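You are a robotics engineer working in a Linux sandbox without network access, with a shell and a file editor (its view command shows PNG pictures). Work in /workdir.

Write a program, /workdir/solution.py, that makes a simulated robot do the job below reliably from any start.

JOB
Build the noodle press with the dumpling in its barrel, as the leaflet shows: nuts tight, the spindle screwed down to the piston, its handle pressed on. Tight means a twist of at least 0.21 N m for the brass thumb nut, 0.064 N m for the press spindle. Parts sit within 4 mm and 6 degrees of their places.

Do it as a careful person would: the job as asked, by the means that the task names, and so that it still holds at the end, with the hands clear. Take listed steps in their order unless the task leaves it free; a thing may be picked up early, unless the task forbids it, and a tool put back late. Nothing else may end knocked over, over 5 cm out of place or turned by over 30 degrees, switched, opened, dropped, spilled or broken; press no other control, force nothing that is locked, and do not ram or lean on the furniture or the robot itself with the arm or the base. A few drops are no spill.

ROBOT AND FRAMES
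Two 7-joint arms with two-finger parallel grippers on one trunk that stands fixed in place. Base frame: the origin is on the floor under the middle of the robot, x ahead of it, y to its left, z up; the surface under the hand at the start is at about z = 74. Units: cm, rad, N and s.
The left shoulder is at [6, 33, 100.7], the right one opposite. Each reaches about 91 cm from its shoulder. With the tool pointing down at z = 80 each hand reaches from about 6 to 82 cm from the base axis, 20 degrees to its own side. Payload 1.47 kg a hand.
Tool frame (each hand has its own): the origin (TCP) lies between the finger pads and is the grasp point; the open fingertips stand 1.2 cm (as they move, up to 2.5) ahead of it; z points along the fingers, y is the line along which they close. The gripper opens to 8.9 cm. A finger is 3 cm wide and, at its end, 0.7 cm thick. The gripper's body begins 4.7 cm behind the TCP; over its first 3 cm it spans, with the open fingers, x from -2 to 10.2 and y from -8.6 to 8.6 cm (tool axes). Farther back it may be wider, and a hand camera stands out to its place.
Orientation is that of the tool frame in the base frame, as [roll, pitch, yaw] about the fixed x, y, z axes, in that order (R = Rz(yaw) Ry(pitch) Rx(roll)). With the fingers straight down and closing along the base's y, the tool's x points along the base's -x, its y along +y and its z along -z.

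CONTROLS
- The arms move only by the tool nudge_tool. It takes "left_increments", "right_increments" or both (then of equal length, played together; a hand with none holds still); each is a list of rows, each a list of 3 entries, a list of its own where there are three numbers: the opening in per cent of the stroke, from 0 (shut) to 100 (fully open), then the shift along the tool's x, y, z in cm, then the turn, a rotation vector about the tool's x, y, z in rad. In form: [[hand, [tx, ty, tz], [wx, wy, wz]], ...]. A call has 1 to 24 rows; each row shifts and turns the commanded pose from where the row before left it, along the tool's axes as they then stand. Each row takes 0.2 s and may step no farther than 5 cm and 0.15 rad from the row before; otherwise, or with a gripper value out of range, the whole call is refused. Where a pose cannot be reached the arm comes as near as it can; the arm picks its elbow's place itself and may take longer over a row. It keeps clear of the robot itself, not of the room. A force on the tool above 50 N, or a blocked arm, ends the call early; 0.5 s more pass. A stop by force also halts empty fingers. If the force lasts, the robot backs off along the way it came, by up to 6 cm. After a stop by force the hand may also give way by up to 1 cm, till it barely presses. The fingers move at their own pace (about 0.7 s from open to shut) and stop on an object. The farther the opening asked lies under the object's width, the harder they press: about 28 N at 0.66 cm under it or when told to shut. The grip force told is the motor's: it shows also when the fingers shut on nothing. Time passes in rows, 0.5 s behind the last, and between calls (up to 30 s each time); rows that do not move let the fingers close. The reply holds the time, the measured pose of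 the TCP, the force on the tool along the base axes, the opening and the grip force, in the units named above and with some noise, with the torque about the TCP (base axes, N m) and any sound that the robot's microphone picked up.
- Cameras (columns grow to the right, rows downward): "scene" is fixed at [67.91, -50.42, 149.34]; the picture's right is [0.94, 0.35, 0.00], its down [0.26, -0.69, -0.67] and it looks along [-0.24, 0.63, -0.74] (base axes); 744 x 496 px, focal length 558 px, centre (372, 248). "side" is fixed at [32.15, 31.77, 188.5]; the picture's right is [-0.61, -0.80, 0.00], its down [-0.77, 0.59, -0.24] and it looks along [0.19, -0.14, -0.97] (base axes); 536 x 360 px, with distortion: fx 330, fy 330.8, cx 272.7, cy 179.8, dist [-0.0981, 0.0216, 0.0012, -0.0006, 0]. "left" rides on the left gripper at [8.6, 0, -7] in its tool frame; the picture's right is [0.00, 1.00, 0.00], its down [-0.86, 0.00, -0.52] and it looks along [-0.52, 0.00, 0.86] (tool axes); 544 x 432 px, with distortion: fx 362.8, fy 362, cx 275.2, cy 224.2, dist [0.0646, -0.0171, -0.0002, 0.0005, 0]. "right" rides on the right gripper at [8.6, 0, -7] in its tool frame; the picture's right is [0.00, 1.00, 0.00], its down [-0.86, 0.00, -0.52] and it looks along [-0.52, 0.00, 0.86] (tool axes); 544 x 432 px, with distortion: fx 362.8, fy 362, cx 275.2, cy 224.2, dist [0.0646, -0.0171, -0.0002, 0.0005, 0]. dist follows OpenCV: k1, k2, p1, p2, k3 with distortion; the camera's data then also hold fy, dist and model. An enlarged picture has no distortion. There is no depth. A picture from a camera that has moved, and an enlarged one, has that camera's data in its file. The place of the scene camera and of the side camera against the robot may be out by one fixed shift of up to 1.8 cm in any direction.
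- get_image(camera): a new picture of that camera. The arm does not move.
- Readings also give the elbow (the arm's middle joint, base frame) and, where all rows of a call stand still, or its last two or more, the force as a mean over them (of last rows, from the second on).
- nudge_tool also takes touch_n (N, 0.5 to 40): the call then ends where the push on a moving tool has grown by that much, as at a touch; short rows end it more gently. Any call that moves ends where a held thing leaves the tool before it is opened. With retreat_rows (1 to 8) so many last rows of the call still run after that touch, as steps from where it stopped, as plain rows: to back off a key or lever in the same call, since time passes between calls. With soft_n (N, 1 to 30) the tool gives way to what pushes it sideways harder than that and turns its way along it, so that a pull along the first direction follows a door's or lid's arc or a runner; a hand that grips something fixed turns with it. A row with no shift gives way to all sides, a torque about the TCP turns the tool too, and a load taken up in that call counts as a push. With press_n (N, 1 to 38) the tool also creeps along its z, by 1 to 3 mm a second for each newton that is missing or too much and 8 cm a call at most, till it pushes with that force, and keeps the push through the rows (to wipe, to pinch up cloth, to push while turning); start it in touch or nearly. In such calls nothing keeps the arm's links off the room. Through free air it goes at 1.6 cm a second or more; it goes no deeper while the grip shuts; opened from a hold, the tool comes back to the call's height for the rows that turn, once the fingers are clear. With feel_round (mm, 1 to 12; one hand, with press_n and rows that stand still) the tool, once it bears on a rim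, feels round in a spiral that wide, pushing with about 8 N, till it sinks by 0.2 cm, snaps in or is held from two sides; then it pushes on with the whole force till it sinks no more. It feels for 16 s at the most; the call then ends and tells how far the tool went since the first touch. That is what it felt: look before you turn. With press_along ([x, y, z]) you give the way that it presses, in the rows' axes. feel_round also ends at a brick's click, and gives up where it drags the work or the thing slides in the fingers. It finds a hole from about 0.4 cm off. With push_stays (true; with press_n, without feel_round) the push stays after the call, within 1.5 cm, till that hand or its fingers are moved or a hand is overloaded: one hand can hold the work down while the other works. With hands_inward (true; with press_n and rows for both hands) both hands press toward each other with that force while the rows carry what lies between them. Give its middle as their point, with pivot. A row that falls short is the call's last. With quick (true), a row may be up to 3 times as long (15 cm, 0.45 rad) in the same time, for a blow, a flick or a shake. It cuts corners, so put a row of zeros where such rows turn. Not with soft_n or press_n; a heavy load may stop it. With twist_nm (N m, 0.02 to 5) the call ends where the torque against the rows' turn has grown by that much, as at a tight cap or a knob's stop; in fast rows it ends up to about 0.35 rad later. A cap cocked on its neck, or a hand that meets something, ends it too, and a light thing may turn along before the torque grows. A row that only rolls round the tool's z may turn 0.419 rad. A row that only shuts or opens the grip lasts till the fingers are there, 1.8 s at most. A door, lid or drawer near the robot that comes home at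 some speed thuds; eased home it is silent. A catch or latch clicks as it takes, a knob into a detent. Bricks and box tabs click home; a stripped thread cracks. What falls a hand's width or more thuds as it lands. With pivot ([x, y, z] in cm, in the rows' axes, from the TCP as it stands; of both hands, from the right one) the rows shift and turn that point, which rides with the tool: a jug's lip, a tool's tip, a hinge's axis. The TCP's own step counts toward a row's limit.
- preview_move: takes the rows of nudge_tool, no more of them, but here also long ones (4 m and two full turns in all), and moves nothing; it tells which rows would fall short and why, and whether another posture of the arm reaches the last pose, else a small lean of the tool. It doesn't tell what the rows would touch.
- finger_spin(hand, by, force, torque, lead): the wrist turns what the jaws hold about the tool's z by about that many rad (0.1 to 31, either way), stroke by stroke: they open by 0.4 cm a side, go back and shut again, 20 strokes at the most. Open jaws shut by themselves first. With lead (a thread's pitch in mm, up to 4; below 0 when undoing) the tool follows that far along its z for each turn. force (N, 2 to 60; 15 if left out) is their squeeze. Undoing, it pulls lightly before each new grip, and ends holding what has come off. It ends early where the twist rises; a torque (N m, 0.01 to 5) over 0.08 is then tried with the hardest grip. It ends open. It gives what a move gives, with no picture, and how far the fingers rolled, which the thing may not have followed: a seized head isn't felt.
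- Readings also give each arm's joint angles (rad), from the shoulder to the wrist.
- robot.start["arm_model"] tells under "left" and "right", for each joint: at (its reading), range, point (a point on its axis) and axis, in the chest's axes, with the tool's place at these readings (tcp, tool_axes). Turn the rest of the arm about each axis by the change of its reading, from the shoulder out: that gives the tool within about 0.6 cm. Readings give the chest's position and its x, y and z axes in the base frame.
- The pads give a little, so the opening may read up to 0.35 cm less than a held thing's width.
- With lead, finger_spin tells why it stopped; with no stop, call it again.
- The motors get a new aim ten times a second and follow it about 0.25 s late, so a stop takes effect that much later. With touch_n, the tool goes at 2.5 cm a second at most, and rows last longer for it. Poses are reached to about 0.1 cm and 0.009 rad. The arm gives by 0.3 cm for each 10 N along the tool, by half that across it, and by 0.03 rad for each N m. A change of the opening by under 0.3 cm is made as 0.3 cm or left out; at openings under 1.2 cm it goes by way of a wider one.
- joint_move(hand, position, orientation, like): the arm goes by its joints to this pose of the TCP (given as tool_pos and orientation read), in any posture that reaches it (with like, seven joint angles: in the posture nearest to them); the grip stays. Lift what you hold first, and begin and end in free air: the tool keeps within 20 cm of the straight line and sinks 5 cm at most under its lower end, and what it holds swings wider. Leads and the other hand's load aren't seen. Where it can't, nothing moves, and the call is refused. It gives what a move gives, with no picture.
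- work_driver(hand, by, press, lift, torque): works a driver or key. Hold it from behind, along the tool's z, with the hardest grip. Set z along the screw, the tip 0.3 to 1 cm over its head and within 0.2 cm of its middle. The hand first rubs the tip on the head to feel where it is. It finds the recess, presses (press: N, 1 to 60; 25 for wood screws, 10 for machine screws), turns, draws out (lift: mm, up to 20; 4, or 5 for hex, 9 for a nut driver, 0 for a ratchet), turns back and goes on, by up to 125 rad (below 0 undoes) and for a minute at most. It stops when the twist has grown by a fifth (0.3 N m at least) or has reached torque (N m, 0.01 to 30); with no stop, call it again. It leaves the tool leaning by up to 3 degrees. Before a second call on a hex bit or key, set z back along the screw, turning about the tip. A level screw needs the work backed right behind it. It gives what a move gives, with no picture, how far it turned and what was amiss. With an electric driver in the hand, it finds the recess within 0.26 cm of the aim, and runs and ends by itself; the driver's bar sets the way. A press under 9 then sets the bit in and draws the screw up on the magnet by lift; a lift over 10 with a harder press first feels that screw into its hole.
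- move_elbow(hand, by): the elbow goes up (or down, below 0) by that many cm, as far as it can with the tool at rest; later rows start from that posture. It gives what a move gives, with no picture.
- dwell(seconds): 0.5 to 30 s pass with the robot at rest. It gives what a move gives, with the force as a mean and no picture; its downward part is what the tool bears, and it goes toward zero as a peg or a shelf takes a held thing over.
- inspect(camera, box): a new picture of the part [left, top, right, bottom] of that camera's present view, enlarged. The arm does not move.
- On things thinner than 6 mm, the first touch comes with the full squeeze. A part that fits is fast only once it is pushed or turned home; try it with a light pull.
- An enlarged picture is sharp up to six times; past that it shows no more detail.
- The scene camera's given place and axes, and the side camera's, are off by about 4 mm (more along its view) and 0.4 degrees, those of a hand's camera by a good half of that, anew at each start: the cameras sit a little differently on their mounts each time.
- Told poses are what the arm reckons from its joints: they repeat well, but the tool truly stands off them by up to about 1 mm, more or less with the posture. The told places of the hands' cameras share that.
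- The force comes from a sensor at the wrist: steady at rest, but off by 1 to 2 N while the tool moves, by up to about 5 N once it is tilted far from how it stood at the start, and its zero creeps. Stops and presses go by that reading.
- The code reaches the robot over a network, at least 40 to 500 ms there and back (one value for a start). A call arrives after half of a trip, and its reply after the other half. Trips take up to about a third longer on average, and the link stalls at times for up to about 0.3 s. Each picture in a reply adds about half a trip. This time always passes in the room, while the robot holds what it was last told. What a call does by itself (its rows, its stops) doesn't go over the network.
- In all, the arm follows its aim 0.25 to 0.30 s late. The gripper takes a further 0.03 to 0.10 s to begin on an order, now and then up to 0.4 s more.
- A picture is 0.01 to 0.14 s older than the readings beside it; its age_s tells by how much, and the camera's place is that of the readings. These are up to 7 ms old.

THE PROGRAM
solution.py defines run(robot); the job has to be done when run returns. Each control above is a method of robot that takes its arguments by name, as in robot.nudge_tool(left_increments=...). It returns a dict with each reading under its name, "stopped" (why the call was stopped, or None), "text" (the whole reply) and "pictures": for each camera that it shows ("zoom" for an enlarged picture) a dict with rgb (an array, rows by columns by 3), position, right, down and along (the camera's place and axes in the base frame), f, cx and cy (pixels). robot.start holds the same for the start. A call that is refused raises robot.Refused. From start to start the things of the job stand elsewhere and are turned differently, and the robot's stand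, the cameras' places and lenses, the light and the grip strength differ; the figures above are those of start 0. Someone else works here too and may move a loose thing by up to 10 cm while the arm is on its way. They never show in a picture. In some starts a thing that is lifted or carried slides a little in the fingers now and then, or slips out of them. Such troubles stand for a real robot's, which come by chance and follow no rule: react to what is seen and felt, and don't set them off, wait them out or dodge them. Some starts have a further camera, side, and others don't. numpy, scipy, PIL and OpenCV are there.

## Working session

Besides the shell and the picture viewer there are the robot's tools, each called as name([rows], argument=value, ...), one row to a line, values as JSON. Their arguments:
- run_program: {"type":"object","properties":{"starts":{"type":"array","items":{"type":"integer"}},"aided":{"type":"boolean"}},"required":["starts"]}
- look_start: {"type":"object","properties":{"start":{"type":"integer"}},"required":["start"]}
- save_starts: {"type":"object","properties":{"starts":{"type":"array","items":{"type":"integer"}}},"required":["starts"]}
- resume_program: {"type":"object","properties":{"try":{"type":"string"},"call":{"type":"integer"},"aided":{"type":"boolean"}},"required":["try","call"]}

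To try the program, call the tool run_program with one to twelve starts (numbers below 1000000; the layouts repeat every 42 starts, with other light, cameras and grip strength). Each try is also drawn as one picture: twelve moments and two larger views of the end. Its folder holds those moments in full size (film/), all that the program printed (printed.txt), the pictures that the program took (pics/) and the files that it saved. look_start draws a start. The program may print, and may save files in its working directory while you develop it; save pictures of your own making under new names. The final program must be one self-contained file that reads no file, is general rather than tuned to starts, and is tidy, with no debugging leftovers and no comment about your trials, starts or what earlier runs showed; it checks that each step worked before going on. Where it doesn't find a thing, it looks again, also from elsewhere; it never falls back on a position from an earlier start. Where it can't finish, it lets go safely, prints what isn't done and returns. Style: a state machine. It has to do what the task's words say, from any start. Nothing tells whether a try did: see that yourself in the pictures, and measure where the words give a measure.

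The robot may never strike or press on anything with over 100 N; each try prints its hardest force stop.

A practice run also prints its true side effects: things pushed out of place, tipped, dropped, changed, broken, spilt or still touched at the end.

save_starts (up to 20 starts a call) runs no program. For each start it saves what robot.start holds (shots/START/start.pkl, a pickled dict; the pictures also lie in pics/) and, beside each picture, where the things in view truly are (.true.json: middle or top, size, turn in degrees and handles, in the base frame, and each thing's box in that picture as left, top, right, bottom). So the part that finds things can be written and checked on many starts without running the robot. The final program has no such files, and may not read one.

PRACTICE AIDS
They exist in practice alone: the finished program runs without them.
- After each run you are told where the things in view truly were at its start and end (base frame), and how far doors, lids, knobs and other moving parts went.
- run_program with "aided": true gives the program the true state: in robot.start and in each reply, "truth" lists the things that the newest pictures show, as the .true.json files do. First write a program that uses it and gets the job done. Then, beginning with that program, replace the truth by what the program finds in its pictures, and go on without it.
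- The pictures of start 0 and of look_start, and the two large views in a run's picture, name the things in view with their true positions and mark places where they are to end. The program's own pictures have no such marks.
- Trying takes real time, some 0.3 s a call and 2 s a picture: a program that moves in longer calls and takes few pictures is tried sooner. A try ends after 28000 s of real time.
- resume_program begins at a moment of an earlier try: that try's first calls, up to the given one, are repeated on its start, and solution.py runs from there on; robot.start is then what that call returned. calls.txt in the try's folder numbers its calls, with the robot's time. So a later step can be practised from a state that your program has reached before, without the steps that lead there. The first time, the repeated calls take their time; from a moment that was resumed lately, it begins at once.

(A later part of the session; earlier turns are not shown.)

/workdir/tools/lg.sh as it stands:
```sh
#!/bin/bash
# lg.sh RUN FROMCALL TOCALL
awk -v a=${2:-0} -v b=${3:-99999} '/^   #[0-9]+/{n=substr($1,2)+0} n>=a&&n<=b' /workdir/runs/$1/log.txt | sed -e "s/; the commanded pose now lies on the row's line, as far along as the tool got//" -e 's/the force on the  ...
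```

```bash
cd /workdir && bash tools/lg.sh 053_start118 339 372 | cut -c1-210; echo ...; bash tools/lg.sh 053_start118 462 486 | cut -c1-210; echo; bash tools/lg.sh 063_start151 458 478 | cut -c1-210
```

```text
 track foot+ d[-0.03 0.01 -0.] r[0. 0. 0.16] -> [66.19 10.14 74.] yaw -0.1 like 0.71
 fit nut d[-0.05 -0.04 -0.13] r[0.02 -0.31 0.] -> [73.36 10.09 94.91] top [73.36 10.09 96.29] yaw -0.1 like 0.61
SCREW nut call 339 t 835 
 #340 [839.4] L nudge 1 p[68.85 13.1 110.09] f[0. -0.3 -0.4] t[-0.03 0. 0.01] w4.41 g0.0 q[0.48 1.37 -0.87] 
 #341 [843.6] L nudge 16 p[72.14 9.4 101.61] f[-0.1 -0.2 -0.6] t[0. -0.01 0.01] w4.41 g0.1 q[0.04 0.84 0.97] 
 track foot+ d[-0.03 -0. -0.] r[0. 0. 0.19] -> [66.16 10.14 74.] yaw 0.1 like 0.72
 #343 [848.2] L nudge 9 {touch_n: 7} p[73.01 9.89 98.11] f[-0.2 -0.3 -0.3] t[0.01 -0.01 0.01] w4.41 g0.1 q[0.04 0.92 0.98] 
 #344 [849.8] L nudge 1 p[72.99 9.9 98.18] f[1.9 -0.1 0.] t[0.01 -0.1 0.] w2.73 g27.7 q[0.04 0.94 0.98] 
 #345 [854.5] L nudge 15 {twist_nm: 0.34} p[73.22 10.54 98.15] f[0.7 -1.6 3.1] t[-0.16 -0.09 0.03] w2.73 g28.3 q[0.49 0.84 -0.95] 
 #346 [855.9] L nudge 1 p[73.22 10.67 97.91] f[-0.3 -0.2 -0.3] t[-0.01 -0.02 0.03] w4.44 g0.1 q[0.48 0.83 -0.95] 
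 #347 [859.9] L nudge 14 p[72.97 9.75 98.21] f[-0.5 0.1 -0.4] t[-0.03 -0.08 -0.01] w4.44 g0.1 q[0.01 0.93 0.97] 
 #348 [861.5] L nudge 1 p[72.99 9.79 98.2] f[0. 0.3 -0.4] t[-0.03 -0.01 0.] w2.79 g27.6 q[0.01 0.93 0.97] 
 #349 [865.6] L nudge 15 {twist_nm: 0.34} p[73.29 10.61 98.16] f[-0.4 -1.1 2.7] t[-0.09 -0.02 0.02] w2.79 g28.0 q[0.5 0.83 -0.94] 
 #350 [867.0] L nudge 1 p[73.22 10.75 97.96] f[-0.2 -0.1 -0.4] t[-0.03 -0.01 0.02] w4.41 g0.1 q[0.51 0.85 -0.95] 
 #351 [870.9] L nudge 14 p[73.03 9.86 98.01] f[0. 0.2 -0.6] t[-0.05 0. -0.01] w4.41 g0.0 q[0.02 0.93 0.98] 
 #352 [872.4] L nudge 1 p[73.03 9.86 98.04] f[-0.1 0. -0.5] t[-0.04 -0.02 -0.01] w2.67 g28.0 q[0.02 0.93 0.98] 
 #353 [876.4] L nudge 15 {twist_nm: 0.34} p[73.22 10.61 98.01] f[0.7 -1. 1.5] t[0.03 -0.19 0.01] w2.67 g28.1 q[0.48 0.85 -0.96] 
 #354 [878.3] L nudge 1 p[73.23 10.6 97.91] f[0. 0. -0.4] t[-0.04 0.02 0.01] w4.44 g0.0 q[0.47 0.83 -0.95] 
 #355 [882.3] L nudge 14 p[72.96 9.85 98.07] f[0.1 0. -0.5] t[-0.02 0.02 0.01] w4.44 g0.1 q[0.04 0.95 0.98] 
 #356 [883.9] L nudge 1 p[72.96 9.88 98.06] f[0. -0.3 -0.5] t[0. 0. 0.01] w2.79 g27.7 q[0.04 0.95 0.98] 
 #357 [887.9] L nudge 15 {twist_nm: 0.34} p[73.28 10.68 98.03] f[0.2 -1.1 2.7] t[-0.01 0.06 0.02] w2.79 g28.0 q[0.49 0.84 -0.95] 
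 #358 [889.3] L nudge 1 p[73.27 10.67 97.91] f[0. 0. -0.5] t[-0.07 0.01 0.] w4.41 g0.0 q[0.49 0.81 -0.95] 
 #359 [893.1] L nudge 14 p[72.96 9.87 98.03] f[0.1 -0.1 -0.1] t[-0.03 0.02 0.01] w4.41 g0.2 q[0.01 0.94 0.98] 
 #360 [894.8] L nudge 1 p[72.96 9.86 98.02] f[0.1 -0.1 -0.5] t[-0.04 -0.02 -0.01] w2.73 g27.6 q[0.01 0.93 0.98] 
 #361 [898.8] L nudge 15 {twist_nm: 0.34} p[73.27 10.67 98.] f[-0.3 -0.8 2.2] t[-0.08 0.04 -0.01] w2.73 g27.9 q[0.51 0.86 -0.95] 
 #362 [900.2] L nudge 1 p[73.25 10.69 97.81] f[0.1 0.1 -0.6] t[-0.06 0.03 0.] w4.44 g0.1 q[0.51 0.87 -0.95] 
 #363 [903.9] L nudge 14 p[72.95 9.81 98.02] f[-0.1 0.1 -0.5] t[-0.03 -0.01 -0.02] w4.44 g0.1 q[0.03 0.93 0.97] 
 #364 [905.5] L nudge 1 p[72.97 9.85 98.] f[-0.2 0.3 -0.4] t[-0.07 -0.02 -0.01] w2.79 g28.1 q[0.03 0.92 0.97] 
 #365 [909.5] L nudge 15 {twist_nm: 0.34} p[73.26 10.65 97.97] f[0. -0.8 1.8] t[-0.06 -0.05 0.] w2.79 g28.0 q[0.48 0.85 -0.95] 
 #366 [910.9] L nudge 1 p[73.24 10.68 97.84] f[-0.1 0.1 -0.4] t[-0.07 0.01 0.01] w4.41 g0.1 q[0.48 0.86 -0.95] 
 #367 [914.7] L nudge 14 p[72.97 9.9 98.] f[-0.2 0.2 -0.7] t[-0.05 -0.04 -0.01] w4.41 g0.0 q[0.04 0.94 0.98] 
 #368 [916.0] L nudge 1 p[72.96 9.88 97.95] f[-0.1 0. -0.5] t[-0.04 0. 0.] w2.73 g27.7 q[0.04 0.94 0.98] 
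 #369 [920.0] L nudge 15 {twist_nm: 0.34} p[73.26 10.61 97.92] f[0.2 -0.5 1.8] t[-0.02 0.02 0.02] w2.73 g27.6 q[0.49 0.85 -0.95] 
 #370 [921.5] L nudge 1 p[73.27 10.64 97.79] f[0. 0.2 -0.5] t[-0.08 0.01 0.] w4.44 g0.0 q[0.49 0.85 -0.95] 
 #371 [925.3] L nudge 14 p[72.97 9.92 97.88] f[0. 0.3 -0.5] t[-0.06 0.02 0.] w4.44 g0.1 q[0.01 0.93 0.97] 
 #372 [927.2] L nudge 1 p[72.96 9.88 97.88] f[0.3 -0.2 -0.4] t[-0.05 0. 0.] w2.79 g28.0 q[0.01 0.93 0.97] 
...
 #462 [1179.2] L nudge 1 p[73.25 10.73 97.24] f[-0.2 0.3 -0.9] t[-0.11 -0.03 0.01] w4.41 g0.0 q[0.52 0.89 -0.95] 
 #463 [1183.3] L nudge 15 p[72.92 9.82 97.48] f[-0.6 0.2 -0.9] t[-0.04 -0.09 -0.02] w4.41 g0.1 q[0.03 0.95 0.99] 
 #464 [1185.0] L nudge 1 p[72.95 9.77 97.39] f[1.2 -0.9 -0.9] t[-0.1 -0.11 -0.01] w2.73 g27.6 q[0.03 0.95 0.98] 
 #465 [1188.9] L nudge 15 {twist_nm: 0.34} p[73.2 10.79 97.3] f[-0.8 -0.3 -0.9] t[-0.13 -0.06 0.19] w2.79 g28.3 q[0.53 0.89 -0.93] 
 #466 [1190.3] L nudge 1 p[73.21 10.78 97.31] f[-0.3 0.2 -0.9] t[-0.08 -0.03 0.02] w4.41 g0.0 q[0.53 0.89 -0.94] 
 #467 [1194.3] L nudge 15 p[72.98 9.91 97.36] f[-0.3 0.3 -1.1] t[-0.06 -0.06 -0.03] w4.41 g0.1 q[0.04 0.95 0.99] 
 #468 [1196.3] L nudge 1 p[73.01 9.82 97.42] f[1.1 -0.8 -0.9] t[-0.11 -0.09 0.] w2.73 g27.9 q[0.04 0.95 0.98] 
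 #469 [1201.2] L nudge 15 {twist_nm: 0.34} p[73.24 10.77 97.27] f[-2.4 2.5 -0.8] t[-0.08 -0.01 0.2] w2.79 g28.3 q[0.49 0.86 -0.94] 
 #470 [1203.4] L nudge 1 p[73.25 10.76 97.31] f[-0.2 0.3 -0.9] t[-0.1 -0.02 0.01] w4.41 g0.0 q[0.49 0.85 -0.95] 
 #471 [1207.4] L nudge 15 p[72.92 9.77 97.3] f[-0.2 0.3 -1.1] t[-0.07 -0.06 0.01] w4.41 g0.1 q[0.06 0.96 1.] 
 #472 [1209.0] L nudge 1 p[72.95 9.78 97.37] f[0.7 -0.4 -0.9] t[-0.09 -0.08 -0.01] w2.73 g27.7 q[0.06 0.96 1.] 
 #473 [1213.5] L nudge 15 {twist_nm: 0.34} p[73.24 10.76 97.25] f[-2.8 1.6 -0.4] t[-0.12 0.08 0.2] w2.79 g27.5 q[0.51 0.88 -0.94] 
 #474 [1215.0] L nudge 1 p[73.26 10.61 97.26] f[-0.3 0.3 -0.7] t[-0.09 -0.04 0.01] w4.41 g0.1 q[0.51 0.87 -0.94] 
 #475 [1218.8] L nudge 14 p[72.9 9.85 97.42] f[-0.1 0.2 -1.1] t[-0.04 -0.03 0.] w4.41 g0.1 q[0.02 0.97 0.98] 
 #476 [1220.4] L nudge 1 p[72.97 9.83 97.39] f[2.4 -1.4 -0.9] t[-0.06 -0.06 -0.02] w2.73 g28.2 q[0.03 0.97 0.98] 
 #477 [1224.4] L nudge 15 {twist_nm: 0.34} p[73.22 10.81 97.28] f[-1.2 0.1 -0.8] t[-0.08 -0.04 0.24] w2.79 g28.0 q[0.52 0.87 -0.94] 
 #478 [1225.7] L nudge 1 p[73.22 10.81 97.28] f[-0.1 0.3 -0.7] t[-0.09 -0.01 0.01] w4.41 g0.0 q[0.52 0.86 -0.95] 
 #479 [1229.8] L nudge 15 p[72.99 9.82 97.36] f[-0.1 0.3 -1.] t[-0.06 -0.03 -0.01] w4.41 g0.1 q[0.03 0.95 0.99] 
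 #480 [1231.4] L nudge 1 p[72.99 9.82 97.36] f[0.5 -0.1 -1.] t[-0.05 -0.05 0.] w2.73 g27.9 q[0.03 0.95 0.99] 
 #481 [1236.6] L nudge 15 {twist_nm: 0.34} p[73.17 10.66 97.31] f[-1.4 0.1 -1.1] t[-0.08 0. -0.07] w2.76 g27.8 q[0.5 0.96 -0.78] stopped in row 15 : the torque grew by the amount asked
 #482 [1238.0] L nudge 1 p[73.17 10.66 97.31] f[0. 0.3 -1.2] t[-0.11 0. 0.] w4.35 g0.0 q[0.5 0.97 -0.77] 
 #483 [1241.7] L nudge 13 p[72.96 9.82 97.42] f[0. 0.3 -1.] t[-0.06 -0.03 0.] w4.35 g0.0 q[0.04 0.96 0.99] 
 #484 [1243.1] L nudge 1 p[72.94 9.79 97.38] f[0.2 -0.2 -1.2] t[-0.02 -0.09 0.] w2.73 g28.2 q[0.04 0.96 0.98] 
 #485 [1244.3] L nudge 1 p[72.94 9.85 97.37] f[3.1 -1.1 -0.9] t[-0.11 -0.14 0.35] w2.76 g27.6 q[0.07 1.02 0.9] 
 #486 [1246.7] L nudge 6 p[72.1 9.53 100.81] f[-0.1 0.3 -1.3] t[-0.05 -0.04 -0.01] w4.35 g0.1 q[0.07 0.95 0.88] 
CHOOSE nut call 486 t 1247 
REACH nut call 486 t 1247 left lean 0 facing 0->300 

 #458 [1068.5] L nudge 1 p[73.46 10.4 97.29] f[0.5 -0.1 0.6] t[0.02 0.08 -0.02] w4.41 g0.0 q[0.44 0.85 -0.98] 
 #459 [1072.4] L nudge 15 p[73.13 9.58 97.35] f[-0.4 -0.7 -0.3] t[0.11 -0.07 0.01] w4.41 g0.1 q[0.01 0.9 0.96] 
 #460 [1073.8] L nudge 1 p[73.1 9.7 97.39] f[-3.1 0.7 0.1] t[0.12 -0.06 0.07] w2.73 g28.0 q[0.01 0.91 0.96] 
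 #461 [1078.0] L nudge 15 {twist_nm: 0.34} p[73.38 10.27 97.25] f[-1.1 -0.9 0.6] t[-0.02 0.09 0.14] w2.79 g27.6 q[0.47 0.84 -0.97] 
 #462 [1079.2] L nudge 1 p[73.53 10.42 97.26] f[0.7 -0.1 0.3] t[0.02 0.1 -0.04] w4.41 g0.1 q[0.47 0.82 -0.97] 
 #463 [1082.9] L nudge 15 p[73.13 9.6 97.31] f[-0.1 -0.8 -0.2] t[0.12 -0.03 0.01] w4.41 g0.0 q[-0.02 0.93 0.96] 
 #464 [1084.3] L nudge 1 p[73.03 9.68 97.39] f[-3.2 0.9 0.3] t[0.12 -0.04 0.05] w2.73 g28.1 q[-0.02 0.94 0.96] 
 #465 [1088.1] L nudge 15 {twist_nm: 0.34} p[73.39 10.24 97.32] f[-0.9 -1.7 0.6] t[-0.03 0.22 0.09] w2.79 g28.1 q[0.45 0.86 -0.97] 
 #466 [1089.3] L nudge 1 p[73.5 10.35 97.29] f[0.3 0. 0.4] t[0.02 0.04 -0.02] w4.41 g0.1 q[0.45 0.84 -0.97] 
 #467 [1092.8] L nudge 14 p[73.06 9.66 97.3] f[-0.2 -0.7 -0.5] t[0.11 -0.05 -0.01] w4.41 g0.1 q[0. 0.94 0.96] 
 #468 [1094.0] L nudge 1 p[73.06 9.7 97.4] f[-1.7 0.2 -0.1] t[0.12 -0.06 0.04] w2.73 g28.2 q[0. 0.94 0.96] 
 #469 [1097.8] L nudge 15 {twist_nm: 0.34} p[73.41 10.27 97.29] f[-3. -1.1 0.5] t[-0.02 0.14 0.18] w2.79 g27.6 q[0.46 0.82 -0.97] 
 #470 [1099.0] L nudge 1 p[73.52 10.38 97.27] f[0.4 0.1 0.4] t[0. 0.06 -0.03] w4.41 g0.1 q[0.46 0.81 -0.97] 
 #471 [1102.9] L nudge 15 p[73.07 9.57 97.41] f[-0.2 -0.6 -0.3] t[0.09 -0.05 0.01] w4.41 g0.1 q[-0.02 0.93 0.96] 
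 #472 [1104.2] L nudge 1 p[73.05 9.68 97.42] f[-2.4 0.8 0.1] t[0.1 -0.05 0.05] w2.73 g27.9 q[-0.02 0.93 0.96] 
 #473 [1109.6] L nudge 15 {twist_nm: 0.34} p[73.33 10.25 97.27] f[-1. -1.2 0.2] t[0.02 0.03 -0.1] w2.75 g27.4 q[0.46 0.98 -0.77] stopped in row 15 : the torque grew by the amount asked
 #474 [1110.8] L nudge 1 p[73.34 10.26 97.28] f[0.4 -0.1 0.1] t[0.01 0.06 -0.02] w4.37 g0.1 q[0.46 0.98 -0.77] 
 #475 [1114.2] L nudge 13 p[73.17 9.59 97.42] f[-0.6 -1. -0.2] t[0.14 -0.1 0.01] w4.37 g0.1 q[0. 0.92 0.96] 
 #476 [1115.5] L nudge 1 p[73.14 9.74 97.41] f[-2.1 0.9 0.] t[0.08 -0.01 0.04] w2.73 g27.5 q[0. 0.92 0.96] 
 #477 [1116.5] L nudge 1 p[73.13 9.77 97.41] f[-0.4 0.1 -0.6] t[0.11 -0.09 0.36] w2.75 g27.6 q[0.02 0.98 0.88] 
 #478 [1118.7] L nudge 6 p[72.32 9.33 100.8] f[-0.1 -0.7 -0.6] t[0.11 -0.05 0.01] w4.37 g0.0 q[0.02 0.91 0.86] 
CHOOSE nut call 478 t 1119 
REACH nut call 478 t 1119 left lean 0 facing 0->300 
```

```bash
cd /workdir; ls; ls runs 2>/dev/null | tail -5; wc -l src/*; grep -n "def " src/f_job.py src/e_plan.py
```

```text
dev
pics
runs
shots
solution.py
src
start0
tools
v
064_start163
064_start164
064_start165
064_start166
064_start167
  204 src/a_geometry.py
  143 src/b_parts.py
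  431 src/c_vision.py
  176 src/d_arm.py
  296 src/e_plan.py
  619 src/f_job.py
 1869 total
src/f_job.py:36:    def __init__(self, robot):
src/f_job.py:47:    def step(self):
src/f_job.py:50:    def run(self, state=State.SURVEY):
src/f_job.py:64:    def enter(self, state):
src/f_job.py:69:    def park(self, arm):
src/f_job.py:73:    def travel(self, arm, goal, **options):
src/f_job.py:84:    def look_from(self, arm, tool):
src/f_job.py:92:    def look_round(self, arm, target, stations):
src/f_job.py:101:    def see_press(self, views, step=0.2, count=5):
src/f_job.py:115:    def survey(self):
src/f_job.py:132:    def surveyor(self, point):
src/f_job.py:136:    def missing(self):
src/f_job.py:141:    def take_stock(self, views):
src/f_job.py:163:    def candidates(self, views, kind):
src/f_job.py:165:        def floor(places):
src/f_job.py:177:    def choose(self):
src/f_job.py:187:    def reach(self):
src/f_job.py:197:    def come_in(self, grasp):
src/f_job.py:204:    def is_held(self):
src/f_job.py:211:    def check_hold(self):
src/f_job.py:215:    def grasp(self):
src/f_job.py:228:    def see_load(self):
src/f_job.py:248:    def put_down(self):
src/f_job.py:261:    def let_go(self):
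src/f_job.py:269:    def gap(self):
src/f_job.py:273:    def hover(self, height, aside=Pose()):
src/f_job.py:277:    def lower(self, gap, touch, pace):
src/f_job.py:283:    def see_place(self, view):
src/f_job.py:292:    def align(self):
src/f_job.py:305:    def has_entered(self):
src/f_job.py:308:    def feel_way(self, asides):
src/f_job.py:326:    def seat(self):
src/f_job.py:348:    def free_peg(self):
src/f_job.py:352:    def release(self):
src/f_job.py:362:    def inspect_press(self, aims):
src/f_job.py:369:    def is_snapped(self):
src/f_job.py:372:    def is_in_place(self, body, views):
src/f_job.py:387:    def check(self):
src/f_job.py:403:    def done(self):
src/f_job.py:410:    def screw(self):
src/f_job.py:443:    def stroke(self, run, slowly):
src/f_job.py:455:    def withstands(self, twist):
src/f_job.py:465:    def swing_back(self, run):
src/f_job.py:476:    def press(self):
src/f_job.py:494:    def recover(self):
src/f_job.py:515:    def search(self):
src/f_job.py:527:    def searcher(self, spot):
src/f_job.py:533:    def hints(self):
src/f_job.py:548:    def look_closely(self, spot):
src/f_job.py:558:    def sightings(self, views, centre, span):
src/f_job.py:576:    def find_press(self):
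src/f_job.py:583:    def gauge(self):
src/f_job.py:599:    def finish(self):
src/f_job.py:605:    def give_up(self):
src/f_job.py:618:def run(robot):
src/e_plan.py:12:    def __init__(self):
src/e_plan.py:19:    def bodies(self):
src/e_plan.py:22:    def built(self, kind):
src/e_plan.py:25:    def depth(self, points):
src/e_plan.py:29:    def floor(self, places):
src/e_plan.py:36:    def sunk(self, body):
src/e_plan.py:40:    def is_free(self, body, gap):
src/e_plan.py:47:    def obstacles(self, *but):
src/e_plan.py:56:    def guides(self, step):
src/e_plan.py:61:    def place(self, step):
src/e_plan.py:73:    def aims(self, step):
src/e_plan.py:79:    def spots(self, part):
src/e_plan.py:89:def clearance(points, tool, width):
src/e_plan.py:97:def lowest(tool, width):
src/e_plan.py:103:def room(arm, points, tool):
src/e_plan.py:114:def lookout(arm, tools, aims, scene):
src/e_plan.py:126:def route(arm, goal, scene):
src/e_plan.py:131:    def passable(a, b, margin):
src/e_plan.py:160:    def near(self, pose):
src/e_plan.py:165:def grasps(step, leans):
src/e_plan.py:182:def side_grasps(step, lying, turn):
src/e_plan.py:194:def efforts(arm, step, tools, points, above):
src/e_plan.py:205:def easiest(arm, step, pose, points, above):
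src/e_plan.py:223:    def tool(self, place):
src/e_plan.py:228:def bad_luck(failed, arm, family):
src/e_plan.py:233:def plan_for(arms, step, part, scene, failed):
src/e_plan.py:235:    def pairs(takes, puts):
src/e_plan.py:240:    def options(pose, above):
src/e_plan.py:256:def plan_righting(arms, step, part, scene, failed):
src/e_plan.py:282:def plan_strokes(arms, step, pose, points):
```

```bash
cd /workdir; sed -n 1,135p src/f_job.py
```

```text
# ----------------------------------------------------------------------------- the job

MOUNT_PLAY = np.array([0.3, 0.3, 0.3, 0.006, 0.006, 0.006])
PATIENCE = 7    # troubles with one part before the job is given up
NEAR = [Pose(), *(Pose(polar(0.16, k * math.pi / 3)) for k in (0, 2, 4, 1, 3, 5))]  # where a part is tried first
WIDE = [Pose(polar(0.32, k * math.pi / 5)) for k in range(10)]                      # and then
WIGGLE = [*np.linspace(0.03, 0.18, 6), *np.linspace(0.15, -0.18, 12), *[-0.14] * 4]  # turns that let a square peg in


class State(enum.Enum):
    SURVEY = enum.auto()        # find the trays and all parts
    CHOOSE = enum.auto()        # pick the next part, the hand and the grasp
    REACH = enum.auto()         # bring the hand up to the part
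    GRASP = enum.auto()         # take it and lift it
    PUT_DOWN = enum.auto()      # stand it on a tray, to be taken anew
    ALIGN = enum.auto()         # carry it to the press and line it up
    SEAT = enum.auto()          # lower it into its place
    RELEASE = enum.auto()       # let go and draw back
    CHECK = enum.auto()         # see that it sits where it should
    SCREW = enum.auto()         # turn it tight
    PRESS = enum.auto()         # press it on from above
    RECOVER = enum.auto()       # get clear after trouble
    SEARCH = enum.auto()        # find a part that is not where it was
    FIND_PRESS = enum.auto()    # find the press where it has been moved
    GAUGE = enum.auto()         # feel how far a long part has slid in the fingers
    FINISH = enum.auto()
    GIVE_UP = enum.auto()
    END = enum.auto()


class Job:
    """The state machine: each state is the method of its name, which returns the next state."""

    def __init__(self, robot):
        self.link = Link(robot)
        self.arms = [Arm(self.link, hand) for hand in ("right", "left")]
        self.arm = None         # the one at work; the other is parked
        self.scene = Scene()
        self.todo = [step for step in LEAFLET for _ in range(step.count)]
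        self.part = self.plan = None
        self.origin = None      # where the held part was taken
        self.failed = []        # the plans that ran into trouble with this part, once for each trouble

    @property
    def step(self):
        return self.todo[0]

    def run(self, state=State.SURVEY):
        while state is not State.END:
            try:
                state = self.enter(state)
            except Trouble as trouble:
                print(f"{self.step.kind if self.todo else 'at the end'}: {trouble}")
                self.failed.append(self.plan)
                if state in (State.FINISH, State.GIVE_UP):
                    state = State.END
                elif state is State.SURVEY or len(self.failed) > PATIENCE + 1:
                    state = State.GIVE_UP
                else:
                    state = State.RECOVER

    def enter(self, state):
        return getattr(self, state.name.lower())()

    # ------------------------------------------------------------------ moving and looking

    def park(self, arm):
        if norm(arm.pose.p - arm.parking.p) > 2:
            arm.move(*route(arm, arm.parking, self.scene))

    def travel(self, arm, goal, **options):
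        """Moves a hand to goal round everything, with the other one out of the way."""
        if arm is not self.arm:
            if self.arm:
                self.park(self.arm)
            self.arm = arm
        if abs(arm.reading("joint angles")[2]) > 0.9 and not arm.load and norm(goal.p - arm.pose.p) > 15:
            self.park(arm)
            arm.unwind()
        arm.move(*route(arm, goal, self.scene), **options)

    def look_from(self, arm, tool):
        """The views from a tool pose: one, or none if there is no such pose or no way to it."""
        with contextlib.suppress(NoWay):
            if tool:
                self.travel(arm, tool)
                return [arm.look()]
        return []

    def look_round(self, arm, target, stations):
        """Views of target from (turn, lean, distance) stations, or from this side of those out of reach."""
        views, points = [], self.scene.obstacles(arm.load)
        for turn, lean, distance in stations:
            tools = (arm.viewpoint(target, turn, lean, distance), arm.viewpoint(target, turn / 2, 40, distance))
            usable = (tool for tool in tools if arm.slack([tool])[0] > 0 and room(arm, points, tool) > SAFE)
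            views += self.look_from(arm, next(usable, None))
        return views

    def see_press(self, views, step=0.2, count=5):
        """Corrects the press's pose as this hand sees it; tells whether it is where it was.

        The dish has play in its seat, so it tells nothing and is only taken along.
        """
        scene = self.scene
        foot, before = scene.press[0], scene.press[0].pose
        seen = follow_sliding(views, [body for body in scene.press if body.kind != "dish"], step, count, scene.bodies)
        for dish in scene.built("dish"):
            dish.pose = foot.pose @ before.inverse() @ dish.pose
        return seen > LIKELY and norm(foot.pose.p - before.p) < 0.6

    # ------------------------------------------------------------------------------ survey

    def survey(self):
        views = {arm: [arm.last_view] for arm in self.arms}
        for arm in self.arms:
            arm.unwind()
        for arm, y in zip(self.arms + self.arms[1:], (-20, 20, 58)):
            views[arm] += self.look_round(arm, np.array([52, y, TRAY]), [(0, 22, 44)])
        rounds = [[(95, 0, 45), (-95, 0, 45), (0, 30, 40)], [(50, 15, 41), (-50, 15, 41), (140, 0, 45)]]
        for stations in rounds:
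            trays = find_trays(sum(views.values(), []), (54, 18), (40, 76))
            for arm in self.arms if trays else ():
                tray = min(trays, key=lambda tray: abs(tray.pose.p[1] - 40 * arm.side))
                views[arm] += self.look_round(arm, tray.pose(TRAY * UP), stations)
            self.take_stock(views)
            if not self.missing():
                return State.CHOOSE
        raise Trouble("not found: " + ", ".join(self.missing()))

    def surveyor(self, point):
        """The arm on whose side of the trays' middle a point lies; the left one has the foot, too."""
        return self.arms[int(point[1] > np.mean([tray.pose.p[1] for tray in self.scene.trays]) - 9)]
```

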